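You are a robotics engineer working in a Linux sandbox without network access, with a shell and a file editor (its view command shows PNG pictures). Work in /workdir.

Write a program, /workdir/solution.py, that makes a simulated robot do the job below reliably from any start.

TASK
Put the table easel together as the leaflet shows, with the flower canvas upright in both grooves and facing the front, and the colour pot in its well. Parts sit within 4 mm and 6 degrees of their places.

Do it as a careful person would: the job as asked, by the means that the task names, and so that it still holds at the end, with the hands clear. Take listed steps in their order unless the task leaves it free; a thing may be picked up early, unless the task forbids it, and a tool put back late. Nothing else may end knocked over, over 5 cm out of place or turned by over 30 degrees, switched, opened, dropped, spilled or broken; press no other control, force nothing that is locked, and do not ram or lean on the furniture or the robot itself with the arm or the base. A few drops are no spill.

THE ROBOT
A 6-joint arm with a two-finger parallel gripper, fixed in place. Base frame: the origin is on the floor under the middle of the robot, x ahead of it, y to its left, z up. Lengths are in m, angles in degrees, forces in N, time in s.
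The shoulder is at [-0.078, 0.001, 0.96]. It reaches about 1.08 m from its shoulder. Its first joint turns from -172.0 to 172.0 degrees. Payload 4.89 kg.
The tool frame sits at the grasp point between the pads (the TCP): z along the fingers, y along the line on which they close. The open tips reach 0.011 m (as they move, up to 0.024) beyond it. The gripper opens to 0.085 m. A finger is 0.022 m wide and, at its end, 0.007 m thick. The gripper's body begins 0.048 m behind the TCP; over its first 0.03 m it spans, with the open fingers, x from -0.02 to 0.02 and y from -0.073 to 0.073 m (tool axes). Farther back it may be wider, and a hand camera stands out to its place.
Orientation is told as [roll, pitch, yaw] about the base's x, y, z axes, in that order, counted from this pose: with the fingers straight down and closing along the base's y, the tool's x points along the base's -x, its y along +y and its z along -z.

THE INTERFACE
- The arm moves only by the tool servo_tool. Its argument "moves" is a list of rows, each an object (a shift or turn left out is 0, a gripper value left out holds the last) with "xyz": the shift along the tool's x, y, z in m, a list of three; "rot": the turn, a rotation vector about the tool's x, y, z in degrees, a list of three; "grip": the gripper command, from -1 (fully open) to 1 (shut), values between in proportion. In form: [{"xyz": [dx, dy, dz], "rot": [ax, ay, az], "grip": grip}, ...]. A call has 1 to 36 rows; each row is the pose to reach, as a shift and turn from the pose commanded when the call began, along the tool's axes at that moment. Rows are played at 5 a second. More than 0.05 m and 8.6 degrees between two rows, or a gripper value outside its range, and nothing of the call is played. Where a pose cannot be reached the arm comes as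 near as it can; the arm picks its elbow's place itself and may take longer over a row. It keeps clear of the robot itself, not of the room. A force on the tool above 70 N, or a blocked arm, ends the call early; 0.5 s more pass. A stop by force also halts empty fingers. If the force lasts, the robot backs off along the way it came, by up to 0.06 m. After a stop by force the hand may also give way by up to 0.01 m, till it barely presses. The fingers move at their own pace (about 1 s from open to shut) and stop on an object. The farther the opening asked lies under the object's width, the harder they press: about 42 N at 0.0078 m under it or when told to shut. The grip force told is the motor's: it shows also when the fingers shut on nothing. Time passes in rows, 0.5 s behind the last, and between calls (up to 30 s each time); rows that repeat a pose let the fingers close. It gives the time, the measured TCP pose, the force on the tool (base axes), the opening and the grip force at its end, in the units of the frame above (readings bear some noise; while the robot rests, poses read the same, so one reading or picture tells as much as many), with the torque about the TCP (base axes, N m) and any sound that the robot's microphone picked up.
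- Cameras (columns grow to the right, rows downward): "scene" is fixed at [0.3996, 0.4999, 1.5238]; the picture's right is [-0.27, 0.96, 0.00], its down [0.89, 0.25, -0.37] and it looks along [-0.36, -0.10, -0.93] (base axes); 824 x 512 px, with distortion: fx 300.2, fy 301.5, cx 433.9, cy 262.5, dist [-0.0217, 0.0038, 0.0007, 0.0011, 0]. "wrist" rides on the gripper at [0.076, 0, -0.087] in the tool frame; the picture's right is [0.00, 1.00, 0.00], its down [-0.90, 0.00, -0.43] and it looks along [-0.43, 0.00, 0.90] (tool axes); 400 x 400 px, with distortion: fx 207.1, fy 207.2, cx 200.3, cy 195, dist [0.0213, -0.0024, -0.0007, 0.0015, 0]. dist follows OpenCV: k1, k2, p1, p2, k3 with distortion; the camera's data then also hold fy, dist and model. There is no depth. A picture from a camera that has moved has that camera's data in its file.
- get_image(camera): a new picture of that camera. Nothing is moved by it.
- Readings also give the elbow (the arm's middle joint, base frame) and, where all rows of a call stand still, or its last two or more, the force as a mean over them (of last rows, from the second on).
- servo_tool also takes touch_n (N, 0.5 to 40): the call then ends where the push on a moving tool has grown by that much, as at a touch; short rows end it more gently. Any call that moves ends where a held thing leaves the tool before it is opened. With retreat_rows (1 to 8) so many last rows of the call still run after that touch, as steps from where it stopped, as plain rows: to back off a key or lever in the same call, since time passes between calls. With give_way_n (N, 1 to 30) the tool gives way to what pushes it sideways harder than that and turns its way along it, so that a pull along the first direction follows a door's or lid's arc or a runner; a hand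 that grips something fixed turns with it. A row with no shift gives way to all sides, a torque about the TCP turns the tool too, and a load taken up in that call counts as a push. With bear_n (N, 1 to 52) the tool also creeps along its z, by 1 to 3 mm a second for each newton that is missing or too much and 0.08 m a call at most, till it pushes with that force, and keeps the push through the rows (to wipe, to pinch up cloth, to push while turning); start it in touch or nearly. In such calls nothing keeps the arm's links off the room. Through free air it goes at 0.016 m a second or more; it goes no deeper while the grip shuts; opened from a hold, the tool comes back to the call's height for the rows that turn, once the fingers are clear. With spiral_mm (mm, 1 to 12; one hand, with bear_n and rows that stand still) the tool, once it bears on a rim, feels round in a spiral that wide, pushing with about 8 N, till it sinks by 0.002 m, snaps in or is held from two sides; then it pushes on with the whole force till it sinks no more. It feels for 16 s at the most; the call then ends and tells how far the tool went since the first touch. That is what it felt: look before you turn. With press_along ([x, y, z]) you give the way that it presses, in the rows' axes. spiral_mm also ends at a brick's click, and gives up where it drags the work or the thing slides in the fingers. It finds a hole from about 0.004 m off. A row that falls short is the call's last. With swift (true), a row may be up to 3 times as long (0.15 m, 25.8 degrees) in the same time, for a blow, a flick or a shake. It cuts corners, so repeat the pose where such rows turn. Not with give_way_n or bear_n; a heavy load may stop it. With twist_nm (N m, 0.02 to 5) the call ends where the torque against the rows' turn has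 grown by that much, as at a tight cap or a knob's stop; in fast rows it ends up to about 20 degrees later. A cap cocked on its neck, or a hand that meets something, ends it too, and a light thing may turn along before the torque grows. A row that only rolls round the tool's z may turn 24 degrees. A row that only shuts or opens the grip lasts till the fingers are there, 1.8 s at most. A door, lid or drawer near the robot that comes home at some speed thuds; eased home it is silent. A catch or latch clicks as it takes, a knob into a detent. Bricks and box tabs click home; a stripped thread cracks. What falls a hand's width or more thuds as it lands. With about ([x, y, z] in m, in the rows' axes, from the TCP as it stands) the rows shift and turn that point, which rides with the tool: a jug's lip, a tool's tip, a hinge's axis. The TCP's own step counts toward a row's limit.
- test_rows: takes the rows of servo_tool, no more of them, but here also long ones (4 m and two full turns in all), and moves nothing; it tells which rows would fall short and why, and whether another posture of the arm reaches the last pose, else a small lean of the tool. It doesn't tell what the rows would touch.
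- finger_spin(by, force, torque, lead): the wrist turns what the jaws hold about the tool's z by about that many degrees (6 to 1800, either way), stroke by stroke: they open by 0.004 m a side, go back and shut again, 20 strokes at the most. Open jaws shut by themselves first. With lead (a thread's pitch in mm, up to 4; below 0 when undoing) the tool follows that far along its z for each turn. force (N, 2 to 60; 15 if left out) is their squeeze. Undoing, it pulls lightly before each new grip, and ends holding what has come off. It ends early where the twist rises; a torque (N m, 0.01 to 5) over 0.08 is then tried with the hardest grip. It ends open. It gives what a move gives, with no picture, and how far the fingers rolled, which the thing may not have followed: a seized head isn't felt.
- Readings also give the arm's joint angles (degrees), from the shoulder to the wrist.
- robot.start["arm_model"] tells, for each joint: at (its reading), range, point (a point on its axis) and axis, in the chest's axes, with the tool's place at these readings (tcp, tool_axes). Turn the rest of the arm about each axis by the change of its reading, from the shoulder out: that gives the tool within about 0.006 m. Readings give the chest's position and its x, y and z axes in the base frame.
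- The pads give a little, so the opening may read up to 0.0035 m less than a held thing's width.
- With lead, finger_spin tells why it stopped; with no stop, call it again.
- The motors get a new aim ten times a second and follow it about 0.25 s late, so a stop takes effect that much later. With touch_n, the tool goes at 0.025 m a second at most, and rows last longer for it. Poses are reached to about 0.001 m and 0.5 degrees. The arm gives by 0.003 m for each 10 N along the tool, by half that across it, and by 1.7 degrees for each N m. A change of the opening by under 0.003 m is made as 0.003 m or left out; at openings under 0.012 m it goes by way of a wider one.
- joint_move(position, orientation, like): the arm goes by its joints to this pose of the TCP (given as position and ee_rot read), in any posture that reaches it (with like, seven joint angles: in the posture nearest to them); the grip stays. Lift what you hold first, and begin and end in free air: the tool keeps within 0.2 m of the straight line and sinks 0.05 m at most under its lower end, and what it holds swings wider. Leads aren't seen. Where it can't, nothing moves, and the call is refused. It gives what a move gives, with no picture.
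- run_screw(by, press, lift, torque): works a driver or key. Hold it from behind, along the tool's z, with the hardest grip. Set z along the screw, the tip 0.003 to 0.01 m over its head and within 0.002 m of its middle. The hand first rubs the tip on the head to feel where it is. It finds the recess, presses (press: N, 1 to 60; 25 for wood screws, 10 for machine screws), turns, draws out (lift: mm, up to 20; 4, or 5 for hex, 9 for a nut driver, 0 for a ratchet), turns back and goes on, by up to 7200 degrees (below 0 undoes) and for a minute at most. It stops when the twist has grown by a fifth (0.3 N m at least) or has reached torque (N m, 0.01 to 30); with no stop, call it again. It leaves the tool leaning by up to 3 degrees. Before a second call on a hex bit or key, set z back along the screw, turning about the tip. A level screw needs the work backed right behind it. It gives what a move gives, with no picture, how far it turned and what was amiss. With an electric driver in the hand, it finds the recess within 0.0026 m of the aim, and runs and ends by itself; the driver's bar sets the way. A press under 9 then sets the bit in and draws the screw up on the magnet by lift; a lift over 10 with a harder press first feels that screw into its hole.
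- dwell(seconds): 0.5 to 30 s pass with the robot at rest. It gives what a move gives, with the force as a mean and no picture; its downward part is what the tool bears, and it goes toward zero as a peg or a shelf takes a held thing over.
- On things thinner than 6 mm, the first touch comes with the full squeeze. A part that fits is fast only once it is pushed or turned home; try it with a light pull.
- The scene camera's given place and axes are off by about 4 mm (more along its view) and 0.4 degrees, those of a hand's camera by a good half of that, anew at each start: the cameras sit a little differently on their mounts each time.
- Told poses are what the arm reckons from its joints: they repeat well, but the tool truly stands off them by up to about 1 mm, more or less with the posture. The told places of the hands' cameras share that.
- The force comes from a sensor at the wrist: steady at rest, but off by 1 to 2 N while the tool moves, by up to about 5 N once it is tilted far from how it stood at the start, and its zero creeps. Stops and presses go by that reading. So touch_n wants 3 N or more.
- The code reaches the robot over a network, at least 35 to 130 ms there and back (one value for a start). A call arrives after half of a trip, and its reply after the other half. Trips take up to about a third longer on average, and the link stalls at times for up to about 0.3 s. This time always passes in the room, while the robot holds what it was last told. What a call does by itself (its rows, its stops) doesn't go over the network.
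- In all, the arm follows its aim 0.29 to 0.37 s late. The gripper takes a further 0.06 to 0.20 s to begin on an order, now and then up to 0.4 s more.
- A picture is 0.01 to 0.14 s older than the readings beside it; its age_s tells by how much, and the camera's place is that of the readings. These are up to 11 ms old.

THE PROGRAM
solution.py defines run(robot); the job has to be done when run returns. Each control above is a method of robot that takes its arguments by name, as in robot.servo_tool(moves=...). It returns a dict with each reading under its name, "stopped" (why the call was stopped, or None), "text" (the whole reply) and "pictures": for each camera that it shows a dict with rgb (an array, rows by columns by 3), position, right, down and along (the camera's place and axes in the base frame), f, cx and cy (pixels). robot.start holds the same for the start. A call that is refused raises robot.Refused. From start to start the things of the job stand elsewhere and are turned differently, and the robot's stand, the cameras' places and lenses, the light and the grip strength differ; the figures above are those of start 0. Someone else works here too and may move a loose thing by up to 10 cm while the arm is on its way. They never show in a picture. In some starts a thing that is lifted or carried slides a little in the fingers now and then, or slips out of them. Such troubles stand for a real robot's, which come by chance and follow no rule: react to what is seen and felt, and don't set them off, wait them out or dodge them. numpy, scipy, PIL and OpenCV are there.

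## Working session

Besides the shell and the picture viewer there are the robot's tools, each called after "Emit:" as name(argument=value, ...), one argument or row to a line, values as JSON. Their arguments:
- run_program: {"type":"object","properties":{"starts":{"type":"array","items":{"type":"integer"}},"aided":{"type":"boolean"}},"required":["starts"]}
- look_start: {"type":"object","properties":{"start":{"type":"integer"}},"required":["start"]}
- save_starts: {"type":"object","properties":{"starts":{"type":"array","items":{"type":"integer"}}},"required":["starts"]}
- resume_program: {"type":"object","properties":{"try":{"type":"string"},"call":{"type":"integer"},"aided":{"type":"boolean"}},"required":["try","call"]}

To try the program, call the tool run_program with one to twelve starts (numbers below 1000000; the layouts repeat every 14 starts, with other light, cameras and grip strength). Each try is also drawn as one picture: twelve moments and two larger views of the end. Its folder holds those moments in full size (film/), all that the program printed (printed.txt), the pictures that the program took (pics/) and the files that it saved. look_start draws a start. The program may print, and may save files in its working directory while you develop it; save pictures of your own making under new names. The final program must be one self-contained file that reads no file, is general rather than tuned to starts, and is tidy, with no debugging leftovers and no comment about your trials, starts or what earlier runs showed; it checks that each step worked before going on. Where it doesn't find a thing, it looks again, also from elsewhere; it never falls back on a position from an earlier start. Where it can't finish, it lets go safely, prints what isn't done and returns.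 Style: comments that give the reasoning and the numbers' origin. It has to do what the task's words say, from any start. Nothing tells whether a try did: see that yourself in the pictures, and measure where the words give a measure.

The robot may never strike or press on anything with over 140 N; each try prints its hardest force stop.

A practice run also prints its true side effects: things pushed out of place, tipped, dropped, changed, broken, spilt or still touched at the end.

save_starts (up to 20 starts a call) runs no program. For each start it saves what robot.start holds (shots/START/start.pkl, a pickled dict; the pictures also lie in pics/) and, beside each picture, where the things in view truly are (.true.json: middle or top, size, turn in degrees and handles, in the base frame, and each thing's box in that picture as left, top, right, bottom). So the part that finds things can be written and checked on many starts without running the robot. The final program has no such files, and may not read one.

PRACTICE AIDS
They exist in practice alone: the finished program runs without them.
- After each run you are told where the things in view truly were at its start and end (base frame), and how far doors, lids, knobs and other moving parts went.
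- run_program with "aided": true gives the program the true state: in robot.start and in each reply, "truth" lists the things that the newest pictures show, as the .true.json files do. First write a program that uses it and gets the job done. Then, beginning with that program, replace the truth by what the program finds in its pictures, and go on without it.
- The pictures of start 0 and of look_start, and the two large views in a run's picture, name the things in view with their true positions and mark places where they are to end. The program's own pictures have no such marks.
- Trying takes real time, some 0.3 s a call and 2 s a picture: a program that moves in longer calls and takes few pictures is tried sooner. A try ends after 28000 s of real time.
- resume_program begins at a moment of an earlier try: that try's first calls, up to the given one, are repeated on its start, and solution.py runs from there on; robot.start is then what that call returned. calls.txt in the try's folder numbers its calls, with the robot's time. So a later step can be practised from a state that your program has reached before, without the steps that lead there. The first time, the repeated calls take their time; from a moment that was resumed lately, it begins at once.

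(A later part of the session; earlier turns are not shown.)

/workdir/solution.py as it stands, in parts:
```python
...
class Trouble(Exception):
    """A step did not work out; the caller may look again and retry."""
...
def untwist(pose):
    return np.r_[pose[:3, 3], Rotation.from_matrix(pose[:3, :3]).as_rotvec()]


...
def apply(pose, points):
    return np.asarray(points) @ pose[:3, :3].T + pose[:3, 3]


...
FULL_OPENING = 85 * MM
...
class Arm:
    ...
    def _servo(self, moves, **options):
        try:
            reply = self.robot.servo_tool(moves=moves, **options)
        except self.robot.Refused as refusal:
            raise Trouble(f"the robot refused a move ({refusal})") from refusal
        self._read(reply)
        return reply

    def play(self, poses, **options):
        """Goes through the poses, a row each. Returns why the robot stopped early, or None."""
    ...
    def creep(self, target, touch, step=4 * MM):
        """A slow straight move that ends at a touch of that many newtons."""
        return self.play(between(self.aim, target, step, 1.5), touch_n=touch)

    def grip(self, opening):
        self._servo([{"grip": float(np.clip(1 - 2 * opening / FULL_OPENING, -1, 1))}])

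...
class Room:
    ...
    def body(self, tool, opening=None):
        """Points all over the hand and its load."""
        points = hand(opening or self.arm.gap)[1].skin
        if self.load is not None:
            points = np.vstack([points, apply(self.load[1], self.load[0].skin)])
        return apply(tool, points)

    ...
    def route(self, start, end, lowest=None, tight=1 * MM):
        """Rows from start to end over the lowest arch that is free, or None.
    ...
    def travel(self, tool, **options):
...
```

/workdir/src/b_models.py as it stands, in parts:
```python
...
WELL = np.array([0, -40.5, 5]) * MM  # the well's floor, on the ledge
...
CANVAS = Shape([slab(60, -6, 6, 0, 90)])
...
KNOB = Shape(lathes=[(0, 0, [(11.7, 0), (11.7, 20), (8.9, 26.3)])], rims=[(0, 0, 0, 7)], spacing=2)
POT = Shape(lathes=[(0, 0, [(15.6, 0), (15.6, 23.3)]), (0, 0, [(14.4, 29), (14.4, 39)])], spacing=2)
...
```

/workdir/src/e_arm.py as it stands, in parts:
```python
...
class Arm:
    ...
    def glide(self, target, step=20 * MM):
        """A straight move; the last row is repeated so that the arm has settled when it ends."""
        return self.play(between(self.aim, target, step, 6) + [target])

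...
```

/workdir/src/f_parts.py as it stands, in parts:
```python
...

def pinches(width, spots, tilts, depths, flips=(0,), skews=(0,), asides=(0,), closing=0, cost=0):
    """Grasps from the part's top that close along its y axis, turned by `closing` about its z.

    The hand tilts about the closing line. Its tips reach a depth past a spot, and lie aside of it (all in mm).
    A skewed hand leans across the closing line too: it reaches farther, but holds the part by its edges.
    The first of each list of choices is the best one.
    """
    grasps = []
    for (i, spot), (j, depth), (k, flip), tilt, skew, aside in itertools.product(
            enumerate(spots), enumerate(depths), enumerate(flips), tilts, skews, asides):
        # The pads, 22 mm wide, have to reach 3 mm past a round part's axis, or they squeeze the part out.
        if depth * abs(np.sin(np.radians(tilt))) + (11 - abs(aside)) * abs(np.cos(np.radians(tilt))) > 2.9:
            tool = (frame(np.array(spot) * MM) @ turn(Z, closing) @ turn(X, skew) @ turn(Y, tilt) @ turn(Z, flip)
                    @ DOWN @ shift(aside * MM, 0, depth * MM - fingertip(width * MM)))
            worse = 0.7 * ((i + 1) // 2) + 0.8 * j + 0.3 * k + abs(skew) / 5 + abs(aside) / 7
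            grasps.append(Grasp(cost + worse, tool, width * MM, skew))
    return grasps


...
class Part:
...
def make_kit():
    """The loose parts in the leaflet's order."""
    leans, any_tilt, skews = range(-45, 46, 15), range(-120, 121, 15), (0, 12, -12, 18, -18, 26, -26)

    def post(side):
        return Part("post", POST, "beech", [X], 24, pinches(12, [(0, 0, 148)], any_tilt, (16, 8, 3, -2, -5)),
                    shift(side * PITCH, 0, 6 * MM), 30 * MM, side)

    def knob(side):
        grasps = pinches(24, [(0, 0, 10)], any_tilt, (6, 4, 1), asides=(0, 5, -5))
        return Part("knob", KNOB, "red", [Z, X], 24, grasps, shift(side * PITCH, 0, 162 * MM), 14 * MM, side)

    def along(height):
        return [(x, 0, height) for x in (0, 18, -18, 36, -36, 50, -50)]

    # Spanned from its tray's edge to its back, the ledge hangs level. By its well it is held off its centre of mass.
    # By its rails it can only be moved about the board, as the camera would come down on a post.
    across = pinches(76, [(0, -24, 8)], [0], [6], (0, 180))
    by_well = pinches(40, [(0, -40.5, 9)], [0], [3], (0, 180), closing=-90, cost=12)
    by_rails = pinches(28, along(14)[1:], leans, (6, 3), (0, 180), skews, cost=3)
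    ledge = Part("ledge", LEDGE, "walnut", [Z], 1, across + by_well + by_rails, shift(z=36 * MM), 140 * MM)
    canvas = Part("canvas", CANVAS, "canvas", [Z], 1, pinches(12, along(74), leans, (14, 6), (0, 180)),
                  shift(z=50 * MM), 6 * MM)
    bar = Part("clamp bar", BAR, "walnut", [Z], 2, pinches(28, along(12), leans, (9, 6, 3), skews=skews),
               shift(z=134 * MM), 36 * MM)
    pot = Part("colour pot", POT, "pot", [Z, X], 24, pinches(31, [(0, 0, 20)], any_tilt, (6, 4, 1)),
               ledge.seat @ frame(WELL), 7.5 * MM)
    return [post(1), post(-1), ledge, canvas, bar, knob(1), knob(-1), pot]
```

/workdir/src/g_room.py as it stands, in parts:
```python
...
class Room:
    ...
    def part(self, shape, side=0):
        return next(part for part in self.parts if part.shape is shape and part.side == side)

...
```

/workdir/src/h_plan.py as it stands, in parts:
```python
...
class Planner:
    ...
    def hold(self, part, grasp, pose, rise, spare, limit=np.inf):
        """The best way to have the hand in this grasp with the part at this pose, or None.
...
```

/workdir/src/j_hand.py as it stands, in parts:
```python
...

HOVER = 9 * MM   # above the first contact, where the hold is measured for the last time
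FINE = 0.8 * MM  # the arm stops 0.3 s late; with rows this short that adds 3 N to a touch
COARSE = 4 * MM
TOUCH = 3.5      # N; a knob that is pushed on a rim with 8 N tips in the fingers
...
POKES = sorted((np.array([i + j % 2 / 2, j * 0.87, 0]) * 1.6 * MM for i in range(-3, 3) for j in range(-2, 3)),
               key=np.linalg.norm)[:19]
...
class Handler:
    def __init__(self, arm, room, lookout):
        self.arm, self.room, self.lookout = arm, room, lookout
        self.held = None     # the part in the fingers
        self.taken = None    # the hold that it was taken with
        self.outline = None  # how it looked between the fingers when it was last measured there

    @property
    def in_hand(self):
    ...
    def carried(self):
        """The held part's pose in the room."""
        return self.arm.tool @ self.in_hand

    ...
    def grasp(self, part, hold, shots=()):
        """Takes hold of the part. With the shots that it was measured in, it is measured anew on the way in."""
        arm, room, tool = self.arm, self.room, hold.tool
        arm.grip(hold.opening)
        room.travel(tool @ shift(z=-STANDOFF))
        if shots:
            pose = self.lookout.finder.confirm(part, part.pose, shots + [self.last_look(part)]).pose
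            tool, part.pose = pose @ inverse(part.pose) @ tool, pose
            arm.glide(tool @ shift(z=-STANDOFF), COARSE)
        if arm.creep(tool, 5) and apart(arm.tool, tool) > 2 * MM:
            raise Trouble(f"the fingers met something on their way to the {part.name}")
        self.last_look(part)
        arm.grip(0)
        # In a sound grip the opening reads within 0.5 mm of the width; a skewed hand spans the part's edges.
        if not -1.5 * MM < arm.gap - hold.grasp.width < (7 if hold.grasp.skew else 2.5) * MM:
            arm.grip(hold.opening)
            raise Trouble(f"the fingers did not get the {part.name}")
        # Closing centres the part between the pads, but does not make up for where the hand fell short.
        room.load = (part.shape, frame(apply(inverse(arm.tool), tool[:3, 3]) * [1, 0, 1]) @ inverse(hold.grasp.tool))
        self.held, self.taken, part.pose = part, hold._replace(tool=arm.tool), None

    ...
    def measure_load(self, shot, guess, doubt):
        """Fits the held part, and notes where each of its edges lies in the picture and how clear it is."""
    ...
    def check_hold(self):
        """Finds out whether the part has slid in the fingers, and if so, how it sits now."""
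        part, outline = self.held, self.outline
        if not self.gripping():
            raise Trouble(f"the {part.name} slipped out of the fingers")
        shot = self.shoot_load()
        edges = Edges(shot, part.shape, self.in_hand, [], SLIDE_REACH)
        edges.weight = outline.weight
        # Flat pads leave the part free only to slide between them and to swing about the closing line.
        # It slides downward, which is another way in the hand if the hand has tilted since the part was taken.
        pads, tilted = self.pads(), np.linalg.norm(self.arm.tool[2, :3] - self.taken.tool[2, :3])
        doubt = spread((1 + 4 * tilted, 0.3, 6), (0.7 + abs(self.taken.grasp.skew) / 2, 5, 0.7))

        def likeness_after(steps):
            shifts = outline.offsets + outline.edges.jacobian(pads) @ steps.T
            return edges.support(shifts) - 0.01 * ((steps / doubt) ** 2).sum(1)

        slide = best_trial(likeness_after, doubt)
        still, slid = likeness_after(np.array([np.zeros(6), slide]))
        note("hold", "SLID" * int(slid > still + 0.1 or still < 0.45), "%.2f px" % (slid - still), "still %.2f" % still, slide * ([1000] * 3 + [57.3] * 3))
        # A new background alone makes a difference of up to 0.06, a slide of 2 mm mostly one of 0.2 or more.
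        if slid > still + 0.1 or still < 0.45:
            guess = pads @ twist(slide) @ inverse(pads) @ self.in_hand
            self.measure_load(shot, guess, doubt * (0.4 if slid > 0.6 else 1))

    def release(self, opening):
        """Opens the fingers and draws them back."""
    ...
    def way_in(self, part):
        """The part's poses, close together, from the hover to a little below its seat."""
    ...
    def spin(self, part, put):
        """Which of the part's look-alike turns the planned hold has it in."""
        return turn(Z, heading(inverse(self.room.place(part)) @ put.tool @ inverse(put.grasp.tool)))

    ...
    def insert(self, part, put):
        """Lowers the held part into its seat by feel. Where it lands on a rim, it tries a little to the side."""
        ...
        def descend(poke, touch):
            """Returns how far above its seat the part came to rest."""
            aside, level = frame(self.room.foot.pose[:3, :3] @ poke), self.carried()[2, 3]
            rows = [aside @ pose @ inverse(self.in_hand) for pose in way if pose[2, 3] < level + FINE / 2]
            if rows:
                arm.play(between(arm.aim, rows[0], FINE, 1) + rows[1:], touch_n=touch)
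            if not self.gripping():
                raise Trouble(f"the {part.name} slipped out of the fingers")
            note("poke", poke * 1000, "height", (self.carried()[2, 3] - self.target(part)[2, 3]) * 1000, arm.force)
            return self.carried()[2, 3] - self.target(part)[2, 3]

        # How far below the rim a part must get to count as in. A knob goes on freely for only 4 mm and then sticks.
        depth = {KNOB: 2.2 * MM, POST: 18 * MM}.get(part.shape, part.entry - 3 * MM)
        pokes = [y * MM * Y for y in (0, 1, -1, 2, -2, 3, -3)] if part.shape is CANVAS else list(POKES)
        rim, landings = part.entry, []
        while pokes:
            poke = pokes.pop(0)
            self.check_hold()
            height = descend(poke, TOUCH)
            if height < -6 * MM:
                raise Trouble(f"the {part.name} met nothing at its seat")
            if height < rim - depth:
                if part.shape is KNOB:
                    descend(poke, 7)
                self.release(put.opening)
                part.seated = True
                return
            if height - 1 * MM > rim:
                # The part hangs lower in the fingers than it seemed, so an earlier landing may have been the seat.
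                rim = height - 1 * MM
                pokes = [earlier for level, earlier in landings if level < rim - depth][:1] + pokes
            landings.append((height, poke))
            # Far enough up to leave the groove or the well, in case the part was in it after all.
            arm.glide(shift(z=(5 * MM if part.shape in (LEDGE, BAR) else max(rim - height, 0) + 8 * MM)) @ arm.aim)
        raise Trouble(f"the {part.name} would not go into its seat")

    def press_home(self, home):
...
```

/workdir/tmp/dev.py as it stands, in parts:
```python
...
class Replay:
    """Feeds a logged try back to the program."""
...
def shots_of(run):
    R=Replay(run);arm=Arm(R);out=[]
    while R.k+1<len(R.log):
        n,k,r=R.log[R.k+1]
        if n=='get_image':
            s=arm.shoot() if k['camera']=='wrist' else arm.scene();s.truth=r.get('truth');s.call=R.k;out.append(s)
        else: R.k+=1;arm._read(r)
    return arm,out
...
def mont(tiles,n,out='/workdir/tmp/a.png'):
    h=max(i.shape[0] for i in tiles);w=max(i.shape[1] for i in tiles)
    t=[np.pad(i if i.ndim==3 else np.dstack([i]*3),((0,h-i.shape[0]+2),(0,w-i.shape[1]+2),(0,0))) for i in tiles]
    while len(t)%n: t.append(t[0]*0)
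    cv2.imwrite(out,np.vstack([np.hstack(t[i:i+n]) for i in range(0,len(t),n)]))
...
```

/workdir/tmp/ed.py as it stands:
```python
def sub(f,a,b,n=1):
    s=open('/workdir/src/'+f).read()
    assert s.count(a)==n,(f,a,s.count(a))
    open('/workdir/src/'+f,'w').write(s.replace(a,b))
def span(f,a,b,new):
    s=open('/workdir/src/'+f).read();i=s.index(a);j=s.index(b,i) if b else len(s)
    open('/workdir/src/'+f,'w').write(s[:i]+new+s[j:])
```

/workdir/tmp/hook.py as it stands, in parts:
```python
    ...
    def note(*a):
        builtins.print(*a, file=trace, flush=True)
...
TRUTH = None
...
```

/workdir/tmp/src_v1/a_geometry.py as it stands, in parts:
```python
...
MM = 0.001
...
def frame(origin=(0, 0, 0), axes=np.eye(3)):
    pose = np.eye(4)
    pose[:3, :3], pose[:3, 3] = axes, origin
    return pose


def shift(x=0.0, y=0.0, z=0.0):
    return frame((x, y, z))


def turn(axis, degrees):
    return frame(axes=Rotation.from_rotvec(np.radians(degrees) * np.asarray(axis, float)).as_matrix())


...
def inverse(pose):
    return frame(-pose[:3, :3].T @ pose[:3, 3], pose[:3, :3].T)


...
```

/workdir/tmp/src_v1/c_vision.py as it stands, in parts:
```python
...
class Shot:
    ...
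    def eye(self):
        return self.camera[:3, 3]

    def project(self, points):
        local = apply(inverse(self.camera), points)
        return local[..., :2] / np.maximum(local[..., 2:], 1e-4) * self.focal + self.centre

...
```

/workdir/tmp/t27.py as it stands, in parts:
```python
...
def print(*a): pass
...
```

```bash
cd /workdir && python3 - <<'E'
exec(open('/workdir/tmp/ed.py').read())
# grasps
sub('f_parts.py','def pinches(width, spots, tilts, depths, flips=(0,), skews=(0,), asides=(0,), closing=0, cost=0):','def pinches(width, spots, tilts, depths, flips=(0,), skews=(0,), asides=(0,), closing=np.eye(4), cost=0):')
sub('f_parts.py','close along its y axis, turned by `closing` about its z.','close along its y axis, unless `closing` turns them.')
sub('f_parts.py','@ turn(Z, closing) @','@ closing @')
sub('f_parts.py','closing=-90','closing=turn(Z, -90)')
sub('f_parts.py','any_tilt, (6, 4, 1), asides','any_tilt, (7.5, 6, 4, 1), asides')
span('f_parts.py','    pot = Part(','    return [post(1)','''    # The pot's body is short, so it is gripped as low as the well's rim allows.
    by_body = pinches(31, [(0, 0, 20)], [0], [9.5]) + pinches(31, [(0, 0, 20)], any_tilt, (6, 4, 1), cost=4)
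    pot = Part("colour pot", POT, "pot", [Z, X], 24, by_body, ledge.seat @ frame(WELL), 7.5 * MM)
''')
# knob gauge
sub('j_hand.py','''        self.outline = None  # how it looked between the fingers when it was last measured there
''','''        self.outline = None  # how it looked between the fingers when it was last measured there
        self.slid = False    # whether it has slid since it was taken
''')
sub('j_hand.py','self.held, self.taken, part.pose = part, hold._replace(tool=arm.tool), None','self.held, self.taken, self.slid, part.pose = part, hold._replace(tool=arm.tool), False, None')
sub('j_hand.py','''            self.measure_load(shot, guess, doubt * (0.4 if slid > 0.6 else 1))
''','''            self.measure_load(shot, guess, doubt * (0.4 if slid > 0.6 else 1))
            self.slid = True
''')
sub('j_hand.py','''            aside, level = frame(self.room.foot.pose[:3, :3] @ poke), self.carried()[2, 3]
            rows = [aside @ pose @ inverse(self.in_hand) for pose in way if pose[2, 3] < level + FINE / 2]
''','''            level = self.carried()[2, 3]
            rows = [frame(poke) @ pose @ inverse(self.in_hand) for pose in way if pose[2, 3] < level + FINE / 2]
''')
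span('j_hand.py','        pokes = [y * MM * Y','            if height < -6 * MM:','''        across = self.room.foot.pose[:3, 1]
        pokes = [y * MM * across for y in (0, 1, -1, 2, -2, 3, -3)] if part.shape is CANVAS else list(POKES)
        rim, landings = part.entry, []
        self.check_hold()
        if self.slid:
            arm.glide(way[0] @ inverse(self.in_hand), COARSE)
        if self.slid and part.shape is KNOB:
            # The picture tells the slide to 2 mm only, so the post's top is gauged by a touch beside the hole.
            rim = descend(4 * MM * arm.tool[:3, 1], TOUCH)
            arm.glide(shift(z=5 * MM) @ arm.aim)
        while pokes:
            poke = pokes.pop(0)
            height = descend(poke, TOUCH)
''')
sub('j_hand.py''','''+ 8 * MM)) @ arm.aim)
''','''+ 8 * MM)) @ arm.aim)
            self.check_hold()
''')
E
grep -n "def carry" -A8 src/j_hand.py
```

```text
206:    def carry(self, part, put):
207-        """Takes the held part to the hover above its seat."""
208-        hover = self.way_in(part)[0] @ self.spin(part, put) @ inverse(self.in_hand)
209-        self.room.travel(shift(z=10 * MM) @ hover)
210-        self.arm.creep(hover, TOUCH, 2 * MM)
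211-
212-    def insert(self, part, put):
213-        """Lowers the held part into its seat by feel. Where it lands on a rim, it tries a little to the side."""
214-        arm = self.arm
```

```bash
cd /workdir && python3 - <<'E'
exec(open('/workdir/tmp/ed.py').read())
span('j_hand.py','        hover = self.way_in(part)[0]','    def insert(','''        hover = self.way_in(part)[0] @ self.spin(part, put)
        self.room.travel(shift(z=10 * MM) @ hover @ inverse(self.in_hand))
        self.check_hold()
        self.arm.creep(hover @ inverse(self.in_hand), TOUCH, 2 * MM)

''')
sub('j_hand.py','''        self.check_hold()
        if self.slid:
            arm.glide(way[0] @ inverse(self.in_hand), COARSE)
''','')
sub('j_hand.py','HOVER = 9 * MM   # above the first contact, where the hold is measured for the last time','HOVER = 9 * MM   # above the first contact; from there on the part is lowered by feel')
E
cat > tmp/drops.py <<'E'


# Practice only: each part is let fall on its way, and where it lands is noted.
def _drops():
    import random
    plain = Handler.carry
    state = {"rng": None, "n": collections.Counter()}
    def carry(self, part, put):
        arm, room = self.arm, self.room
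        rng = state["rng"] = state["rng"] or random.Random(str(arm.robot.start["position"]))
        if state["n"][part] >= DROPS.get(part.name, 0):
            return plain(self, part, put)
        state["n"][part] += 1
        hover = shift(z=10 * MM) @ self.way_in(part)[0] @ self.spin(part, put) @ inverse(self.in_hand)
        here = arm.aim
        lowest = max(min(here[2, 3], hover[2, 3]), room.board[2, 3] + 50 * MM + here[2, 3] - room.body(here)[:, 2].min())
        rows = room.route(here, hover, lowest)
        k = rng.randrange(1, len(rows) + 1)
        rows = rows + rows[-1:] * 3
        if k > 30:
            arm.play(rows[:k - 30]); rows, k = rows[k - 30:], 30
        moves = [{"xyz": s[:3].tolist(), "rot": np.degrees(s[3:]).tolist()} for s in (untwist(inverse(arm.aim) @ p) for p in rows[:k + 3])]
        for m in moves[k:]:
            m["grip"] = float(np.clip(1 - 2 * (arm.gap + 0.008) / FULL_OPENING, -1, 1))
        arm._servo(moves); arm.aim = arm.tool
        note("DROP", part.name, "row", k, "of", len(rows) - 3, "at", apply(inverse(room.foot.pose) @ self.carried(), part.shape.middle) * 1000)
        arm.grip(0)
        arm.robot.dwell(seconds=2)
        arm.robot.get_image(camera="scene")
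        for t in TRUTH or []:
            if t["name"].endswith(part.name):
                note("LANDED", t["name"], apply(inverse(room.foot.pose), t["centre"]) * 1000, "tilt", t.get("tilt"), "yaw", t.get("yaw"))
        raise Trouble("dropped")
    Handler.carry = carry
_drops()
E
cat > build.py <<'E'
import glob,sys,re
s=''.join(open(f).read() for f in sorted(glob.glob('/workdir/src/*.py')))
if 'dev' in sys.argv:
    s+=open('/workdir/tmp/hook.py').read()
    for a in sys.argv[2:]: s+=open('/workdir/tmp/drops.py').read()+'DROPS = '+a+'\n'
else: s=re.sub(r'(?m)^ *note\(.*\n','',s)
compile(s,'solution.py','exec')
open('/workdir/solution.py','w').write(s); print(len(s.split('\n')),'lines')
E
python3 tmp/t9.py | cut -c1-250
```

```text
start0 | post c0.0 l0/0 o26 | post c0.0 l0/0 o26 | edge c4.3 l0/0 o9 | nvas VIA[100. -90.] c4.2 l29/29 o26 c0.2 l0/0 o26 3s |  bar c0.2 l0/0 o26 | knob c0.8 l0/0 o26 | knob c1.5 l0/0 o26 |  pot c6.1 l0/0 o26 2s
start15 | post c0.0 l0/0 o26 | post c0.0 l0/0 o26 | edge c4.4 l0/0 o9 | nvas c0.7 l0/0 o26 |  bar c0.1 l0/0 o26 | knob c0.8 l0/0 o26 | knob c2.3 l14/14 o26 2s |  pot c6.2 l0/0 o26 2s
start16 | post c0.0 l0/0 o26 | post c0.0 l0/0 o26 | edge c4.4 l0/0 o9 | nvas c1.5 l14/14 o26 |  bar VIA[200. -90.] c14.4 l21/23 o12 skew18 c0.1 l0/0 o26 | knob c0.8 l0/0 o26 | knob VIA[-200.  -10.] c3.4 l15/15 o26 c8.2 l44/45 o26 26s |  pot c6.1 l0/0
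start17 | post c0.0 l0/0 o26 | post c0.0 l0/0 o26 | edge c4.8 l0/0 o9 | nvas c2.0 l14/14 o26 |  bar c1.2 l0/0 o26 | knob c0.8 l0/0 o26 | knob c0.8 l0/0 o26 |  pot c6.1 l0/0 o26 2s
start18 | post c0.0 l0/0 o26 | post c0.0 l0/0 o26 | edge c4.3 l0/0 o9 | nvas c2.5 l14/14 o26 |  bar c0.2 l0/0 o26 | knob c0.8 l0/0 o26 | knob c0.8 l0/0 o26 |  pot c6.1 l0/0 o26 2s
start47 | post c0.0 l0/0 o26 | post c0.0 l0/0 o26 | edge c5.3 l0/0 o9 | nvas c0.7 l0/0 o26 |  bar c0.3 l0/0 o26 | knob c0.8 l0/0 o26 | knob c0.8 l0/0 o26 |  pot c6.1 l0/0 o26 2s
start20 | post c0.0 l0/0 o26 | post c0.0 l0/0 o26 | edge c5.0 l0/0 o9 | nvas c0.7 l0/0 o26 |  bar c0.1 l0/0 o26 | knob c9.9 l44/45 o26 5s | knob c0.8 l0/0 o26 |  pot c6.1 l0/0 o26 2s
start21 | post c0.0 l0/0 o26 | post c0.0 l0/0 o26 | edge c4.3 l0/0 o9 | nvas c0.7 l0/0 o26 |  bar c0.1 l0/0 o26 | knob c0.8 l0/0 o26 | knob c1.5 l0/0 o26 |  pot c6.1 l0/0 o26 2s
start22 | post c0.0 l0/0 o26 | post c0.0 l0/0 o26 | edge c5.4 l0/0 o9 | nvas c1.4 l14/14 o26 |  bar c0.3 l0/0 o26 | knob c0.8 l0/0 o26 | knob VIA[-200.  -10.] c3.8 l15/15 o26 c8.2 l44/45 o26 24s |  pot c6.2 l0/0 o26 2s
start23 | post c0.0 l0/0 o26 | post c0.0 l0/0 o26 | edge c4.3 l0/0 o9 | nvas VIA[-100.  -50.] c5.0 l29/29 o26 c0.1 l0/0 o26 2s |  bar c0.1 l0/0 o26 | knob c0.8 l0/0 o26 | knob VIA[-200.  -10.] c5.5 l15/15 o26 c8.3 l44/45 o26 22s |  pot c6.1 l0/0 o26 
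start24 | post c0.0 l0/0 o26 | post c0.0 l0/0 o26 | edge c4.3 l0/0 o9 | nvas VIA[100. -50.] c3.9 l29/29 o26 c1.0 l0/0 o26 4s |  bar c1.6 l0/0 o26 | knob c0.8 l0/0 o26 | knob c0.8 l0/0 o26 |  pot c6.1 l0/0 o26 2s
start25 | post c0.0 l0/0 o26 | post c0.0 l0/0 o26 | edge c4.3 l0/0 o9 | nvas c2.5 l14/14 o26 |  bar c0.6 l0/0 o26 | knob c0.8 l0/0 o26 | knob c0.8 l0/0 o26 |  pot c6.1 l0/0 o26 2s
start26 | post c0.0 l0/0 o26 | post c0.0 l0/0 o26 | edge c4.3 l0/0 o9 | nvas c1.4 l14/14 o26 |  bar c0.1 l0/0 o26 | knob c1.5 l0/0 o26 2s | knob c4.5 l14/14 o26 5s |  pot c6.1 l0/0 o26 2s
```

```bash
cd /workdir && grep -A12 "mount colour pot" runs/018_start74/trace.txt | grep -E "servo|picture" | cut -c1-150; cat > tmp/t33.py <<'E'
exec(open('tmp/dev.py').read())
R=Replay('018_start74');arm,S=shots_of('018_start74')
T=[]
for s in S[-14:]:
    for t in s.truth:
        if 'pot' in t['name']:
            u=s.project(np.array(t['centre'])).astype(int);r=int(207*.035/np.linalg.norm(s.eye-t['centre']))+5
            if (u>r).all() and (u<400-r).all(): T.append(cv2.resize(s.rgb[u[1]-r:u[1]+r,u[0]-r:u[0]+r,::-1].astype(np.uint8),(300,300),interpolation=cv2.INTER_CUBIC))
mont(T[:10],5)
E
python3 tmp/t33.py
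```

```text
   #257 servo t=530.0 n=25  p=[0.5457, 0.4462, 0.8856] r=[0.0, -14.9, 2.4] F=[-0.5, 0.1, -1.1] gap=0.0853  
   #258 picture 93
   #259 servo t=534.0 n=15  p=[0.5466, 0.4475, 0.8853] r=[-0.1, -14.9, 82.5] F=[0.3, 0.1, -0.5] gap=0.0853  
   #260 picture 94
   #261 servo t=538.0 n=1 grip p=[0.5465, 0.4476, 0.8853] r=[-0.1, -14.9, 82.5] F=[0.2, 0.2, -0.8] gap=0.0571  
   #262 servo t=540.9 n=11  p=[0.5449, 0.4469, 0.8463] r=[0.0, 0.0, 30.0] F=[-0.4, 0.1, 0.3] gap=0.0571  
   #263 picture 95
   #264 servo t=542.2 n=2  p=[0.5449, 0.4469, 0.8464] r=[0.0, 0.0, 30.0] F=[-0.6, -0.1, 0.2] gap=0.0571  
```

View /workdir/tmp/a.png

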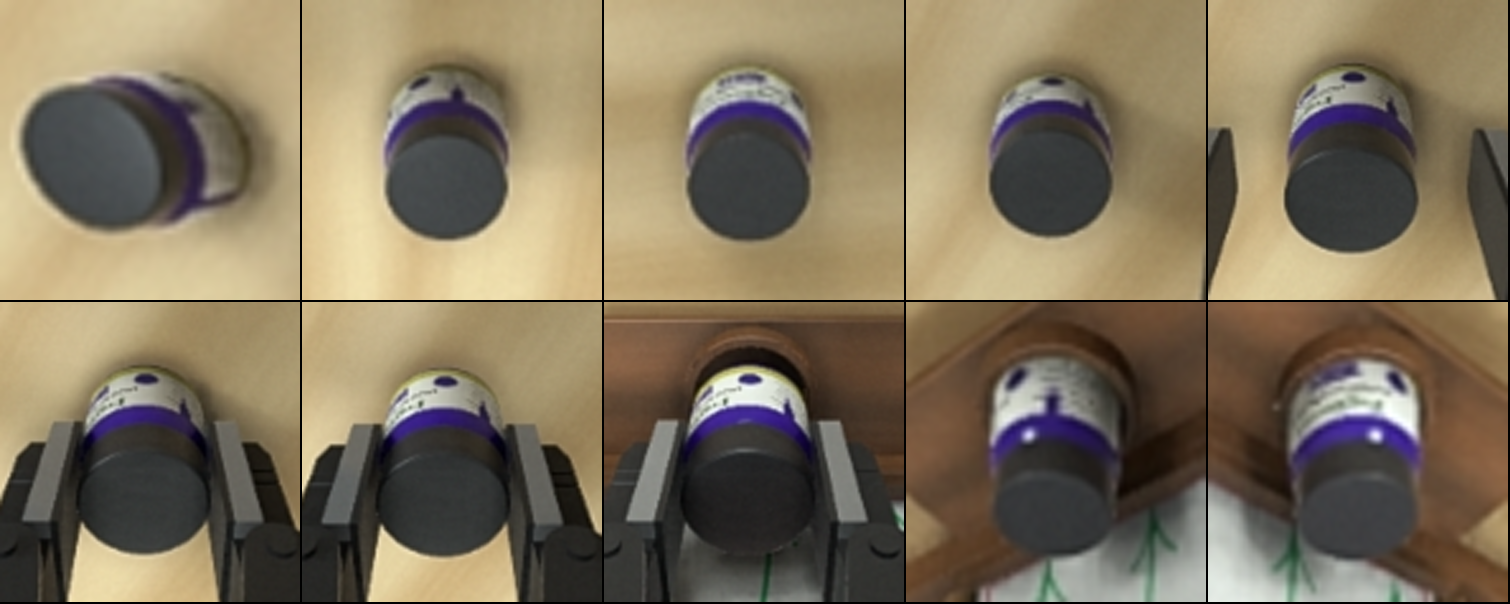

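```bash
cd /workdir && python3 - <<'E'
exec(open('/workdir/tmp/ed.py').read())
span('f_parts.py',"    # The pot's body is short",'    return [post(1)','''    pot = Part("colour pot", POT, "pot", [Z, X], 24, pinches(31, [(0, 0, 20)], any_tilt, (6, 4, 1)),
               ledge.seat @ frame(WELL), 7.5 * MM)
''')
E
python3 build.py dev '{"ledge":2,"clamp bar":2,"knob":1,"colour pot":2}'
```

```text
1844 lines
```

Emit:
run_program(
  starts=[7,11,12,5],
  aided=true,
)

```text
start 7: the program ran to its end; ended at 457 s after 229 calls; force stops 0; side effects: none; picture: runs/019_start7/film.png
truly, at the start (base frame, m): easel post middle [0.305, 0.577, 0.834], turned 0.0 degrees; post knob middle [0.171, 0.406, 0.763], turned -36.0 degrees; easel post middle [0.235, 0.577, 0.834], turned 0.0 degrees; post knob middle [0.294, 0.54, 0.763], turned -15.0 degrees; easel ledge middle [0.295, 0.393, 0.759], turned 0.0 degrees; flower canvas middle [0.735, 0.552, 0.794], turned -90.0 degrees; clamp bar middle [0.749, 0.395, 0.759], turned 35.0 degrees; sealed colour pot middle [0.499, 0.379, 0.769], turned 16.0 degrees; easel work board middle [0.495, 0.487, 0.759], turned 0.0 degrees; easel foot middle [0.495, 0.539, 0.767], turned 0.0 degrees
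truly, at the end (base frame, m): easel post middle [0.567, 0.547, 0.84], turned -11.0 degrees; post knob middle [0.171, 0.406, 0.763], turned -36.0 degrees; easel post middle [0.423, 0.547, 0.84], turned -14.0 degrees; post knob middle [0.294, 0.54, 0.763], turned -15.0 degrees; easel ledge middle [0.521, 0.489, 0.782], turned -125.0 degrees; flower canvas middle [0.735, 0.552, 0.794], turned -90.0 degrees; clamp bar middle [0.749, 0.395, 0.759], turned 35.0 degrees; sealed colour pot middle [0.499, 0.379, 0.769], turned 16.0 degrees; easel foot middle [0.495, 0.539, 0.767], turned 0.0 degrees; easel work board middle [0.495, 0.487, 0.759], turned 0.0 degrees; painting shirt middle [0.436, 0.835, 0.776], its own corners (two of the hem, then the upper outer ends) [[0.44, 0.756, 0.745], [0.432, 0.828, 0.745], [0.534, 0.884, 0.745], [0.359, 0.78, 0.745]], the middle of its top edge [0.459, 0.919, 0.749], 21% lying open; washing tub middle [0.445, 0.832, 0.782], turned 0.0 degrees
truly, parts that move: white kit box right front ear turns from 90 (shut) to 0 (open) degrees: -0 at the start, -0 to -0 on the way, -0 at the end; white kit box right back ear turns from 90 (shut) to 0 (open) degrees: 0 at the start, 0 to 0 on the way, 0 at the end; white kit box right side turns from 90 (shut) to 0 (open) degrees: 0 at the start, 0 to 0 on the way, 0 at the end; white kit box right lid wing turns from 90 (shut) to 0 (open) degrees: 0 at the start, 0 to 0 on the way, 0 at the end
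Looking again: dropped.
Looking again: dropped.
Looking again: the ledge is not to be found.
Looking again: the ledge is not to be found.
Looking again: the ledge is not to be found.
Looking again: the ledge is not to be found.
Not done: the ledge is not on the easel; the canvas is not on the easel; the clamp bar is not on the easel; the knob is not on the easel; the knob is not on the easel; the colour pot is not on the easel.

start 11: the program ran to its end; ended at 356 s after 171 calls; force stops 0; side effects: none; picture: runs/019_start11/film.png
truly, at the start (base frame, m): easel post middle [0.355, 0.627, 0.834], turned 0.0 degrees; post knob middle [0.263, 0.673, 0.763], turned 171.0 degrees; easel post middle [0.285, 0.627, 0.834], turned 0.0 degrees; post knob middle [0.318, 0.582, 0.763], turned -80.0 degrees; easel ledge middle [0.345, 0.443, 0.759], turned 0.0 degrees; flower canvas middle [0.785, 0.602, 0.794], turned -90.0 degrees; clamp bar middle [0.836, 0.449, 0.759], turned -32.0 degrees; sealed colour pot middle [0.555, 0.449, 0.769], turned 74.0 degrees
truly, at the end (base frame, m): easel post middle [0.617, 0.597, 0.84], turned -30.0 degrees; post knob middle [0.263, 0.673, 0.763], turned 171.0 degrees; easel post middle [0.473, 0.597, 0.84], turned -15.0 degrees; post knob middle [0.318, 0.582, 0.763], turned -80.0 degrees; easel ledge middle [0.463, 0.527, 0.783], turned -2.0 degrees; flower canvas middle [0.785, 0.602, 0.794], turned -90.0 degrees; clamp bar middle [0.836, 0.449, 0.759], turned -32.0 degrees; sealed colour pot middle [0.555, 0.449, 0.769], turned 74.0 degrees; easel foot middle [0.545, 0.589, 0.767], turned 0.0 degrees; easel work board middle [0.545, 0.537, 0.759], turned 0.0 degrees; painting shirt middle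 [0.486, 0.885, 0.776], its own corners (two of the hem, then the upper outer ends) [[0.49, 0.806, 0.745], [0.482, 0.878, 0.745], [0.584, 0.934, 0.745], [0.409, 0.83, 0.745]], the middle of its top edge [0.509, 0.969, 0.749], 21% lying open; washing tub middle [0.495, 0.882, 0.782], turned 0.0 degrees
Looking again: dropped.
Looking again: dropped.
Looking again: no grasp gets the ledge to its seat.
Looking again: the ledge is no longer where it was.
Looking again: the ledge is no longer where it was.
Looking again: no grasp gets the ledge to its seat.
Not done: the ledge is not on the easel; the canvas is not on the easel; the clamp bar is not on the easel; the knob is not on the easel; the knob is not on the easel; the colour pot is not on the easel.

start 12: the program ran to its end; ended at 406 s after 193 calls; force stops 0; side effects: easel ledge was dropped, not set down; picture: runs/019_start12/film.png
truly, at the start (base frame, m): easel post middle [0.305, 0.627, 0.834], turned 0.0 degrees; post knob middle [0.213, 0.59, 0.763], turned 92.0 degrees; easel post middle [0.235, 0.627, 0.834], turned 0.0 degrees; post knob middle [0.499, 0.718, 0.754], turned 75.0 degrees; easel ledge middle [0.302, 0.401, 0.759], turned 16.0 degrees; flower canvas middle [0.735, 0.602, 0.794], turned -90.0 degrees; clamp bar middle [0.782, 0.469, 0.759], turned 11.0 degrees; sealed colour pot middle [0.495, 0.447, 0.769], turned 0.0 degrees; easel work board middle [0.495, 0.537, 0.759], turned 0.0 degrees; easel foot middle [0.495, 0.589, 0.767], turned 0.0 degrees
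truly, at the end (base frame, m): easel post middle [0.567, 0.597, 0.84], turned -11.0 degrees; post knob middle [0.213, 0.59, 0.763], turned 92.0 degrees; easel post middle [0.423, 0.597, 0.84], turned -3.0 degrees; post knob middle [0.499, 0.718, 0.754], turned 75.0 degrees; easel ledge middle [0.525, 0.552, 0.792], turned 94.0 degrees; flower canvas middle [0.735, 0.602, 0.794], turned -90.0 degrees; clamp bar middle [0.782, 0.469, 0.759], turned 11.0 degrees; sealed colour pot middle [0.495, 0.446, 0.769], turned 0.0 degrees; easel foot middle [0.495, 0.589, 0.767], turned 0.0 degrees; easel work board middle [0.495, 0.537, 0.759], turned 0.0 degrees; painting shirt middle [0.436, 0.885, 0.776], its own corners (two of the hem, then the upper outer ends) [[0.44, 0.806, 0.745], [0.432, 0.878, 0.745], [0.534, 0.934, 0.745], [0.359, 0.83, 0.745]], the middle of its top edge [0.459, 0.969, 0.749], 21% lying open; washing tub middle [0.445, 0.882, 0.782], turned 0.0 degrees
truly, parts that move: white kit box right side turns from 90 (shut) to 0 (open) degrees: 0 at the start, 0 to 0 on the way, 0 at the end; white kit box right back ear turns from 90 (shut) to 0 (open) degrees: 0 at the start, 0 to 0 on the way, 0 at the end; white kit box right lid wing turns from 90 (shut) to 0 (open) degrees: 0 at the start, 0 to 0 on the way, 0 at the end
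Looking again: dropped.
Looking again: dropped.
Looking again: the fingers met something on their way to the ledge.
Looking again: the fingers met something on their way to the ledge.
Looking again: the fingers met something on their way to the ledge.
Looking again: the ledge did not come up.
Not done: the ledge is not on the easel; the canvas is not on the easel; the clamp bar is not on the easel; the knob is not on the easel; the knob is not on the easel; the colour pot is not on the easel.

start 5: the program ran to its end; ended at 548 s after 260 calls; force stops 0; side effects: none; picture: runs/019_start5/film.png
truly, at the start (base frame, m): easel post middle [0.255, 0.577, 0.834], turned 0.0 degrees; post knob middle [0.068, 0.627, 0.754], turned 132.0 degrees; easel post middle [0.185, 0.577, 0.834], turned 0.0 degrees; post knob middle [0.295, 0.499, 0.763], turned 2.0 degrees; easel ledge middle [0.216, 0.39, 0.759], turned -153.0 degrees; flower canvas middle [0.685, 0.552, 0.794], turned -90.0 degrees; clamp bar middle [0.746, 0.393, 0.759], turned -45.0 degrees; sealed colour pot middle [0.445, 0.397, 0.769], turned 0.0 degrees; easel foot middle [0.445, 0.539, 0.767], turned 0.0 degrees; easel work board middle [0.445, 0.487, 0.759], turned 0.0 degrees
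truly, at the end (base frame, m): easel post middle [0.516, 0.548, 0.84], turned -12.0 degrees; post knob middle [0.068, 0.627, 0.754], turned 132.0 degrees; easel post middle [0.373, 0.549, 0.84], turned -1.0 degrees; post knob middle [0.295, 0.499, 0.763], turned 2.0 degrees; easel ledge middle [0.445, 0.524, 0.795], turned -1.0 degrees; flower canvas middle [0.685, 0.552, 0.794], turned -90.0 degrees; clamp bar middle [0.746, 0.393, 0.759], turned -45.0 degrees; sealed colour pot middle [0.445, 0.397, 0.769], turned 0.0 degrees; easel foot middle [0.444, 0.541, 0.767], turned -1.0 degrees; easel work board middle [0.445, 0.487, 0.759], turned 0.0 degrees; painting shirt middle [0.386, 0.835, 0.776], its own corners (two of the hem, then the upper outer ends) [[0.39, 0.756, 0.745], [0.382, 0.828, 0.745], [0.484, 0.884, 0.745], [0.309, 0.78, 0.745]], the middle of its top edge [0.409, 0.919, 0.749], 21% lying open; washing tub middle [0.395, 0.832, 0.782], turned 0.0 degrees; easel leaflet middle [0.788, 0.774, 0.873], turned 1.0 degrees
truly, parts that move: white kit box right front ear turns from 90 (shut) to 0 (open) degrees: -0 at the start, -0 to -0 on the way, -0 at the end
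Looking again: dropped.
Looking again: the ledge is not to be found.
Looking again: the ledge is not to be found.
Looking again: the ledge is not to be found.
Looking again: the ledge is not to be found.
Looking again: the ledge is not to be found.
Not done: the ledge is not on the easel; the canvas is not on the easel; the clamp bar is not on the easel; the knob is not on the easel; the knob is not on the easel; the colour pot is not on the easel.
```

```bash
cd /workdir && for s in 7 11 12 5; do grep -hE "^(DROP|LANDED)" runs/019_start$s/trace.txt; done; python3 - <<'E'
import cv2,glob,numpy as np
T=[]
for s in (7,11,12,5):
    f=sorted(glob.glob(f'/workdir/runs/019_start{s}/pics/*wrist.png'))[-2:]
    T.append(np.vstack([cv2.imread(x) for x in f]))
cv2.imwrite('/workdir/tmp/a.png',np.hstack(T))
E
```

```text
DROP ledge row 13 of 16 at [  1.8 -23.2 208.5]
LANDED easel ledge [ -32.9 -105.4   11. ] tilt 180 yaw -11.0
DROP ledge row 26 of 30 at [  1.4 -22.6 208.8]
LANDED easel ledge [ 26.2 -57.3  33.7] tilt 147 yaw -125.0
DROP ledge row 8 of 17 at [-110.2  -96.9  204.3]
LANDED easel ledge [-184.1 -128.5   10.7] tilt 0 yaw -1.0
DROP ledge row 11 of 16 at [-22.1 -37.1 207.3]
LANDED easel ledge [-83.1 -71.5  34.4] tilt 19 yaw -2.0
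DROP ledge row 13 of 17 at [  0.8 -22.9 208.4]
LANDED easel ledge [-63.9 -94.7  25.4] tilt 12 yaw 15.0
DROP ledge row 10 of 11 at [  0.6 -23.  208.9]
LANDED easel ledge [  26.2 -105.9   42.3] tilt 35 yaw 16.0
DROP ledge row 28 of 29 at [  0.7 -22.9 208.8]
LANDED easel ledge [  0.5 -23.9  47.2] tilt 0 yaw 0.0
```

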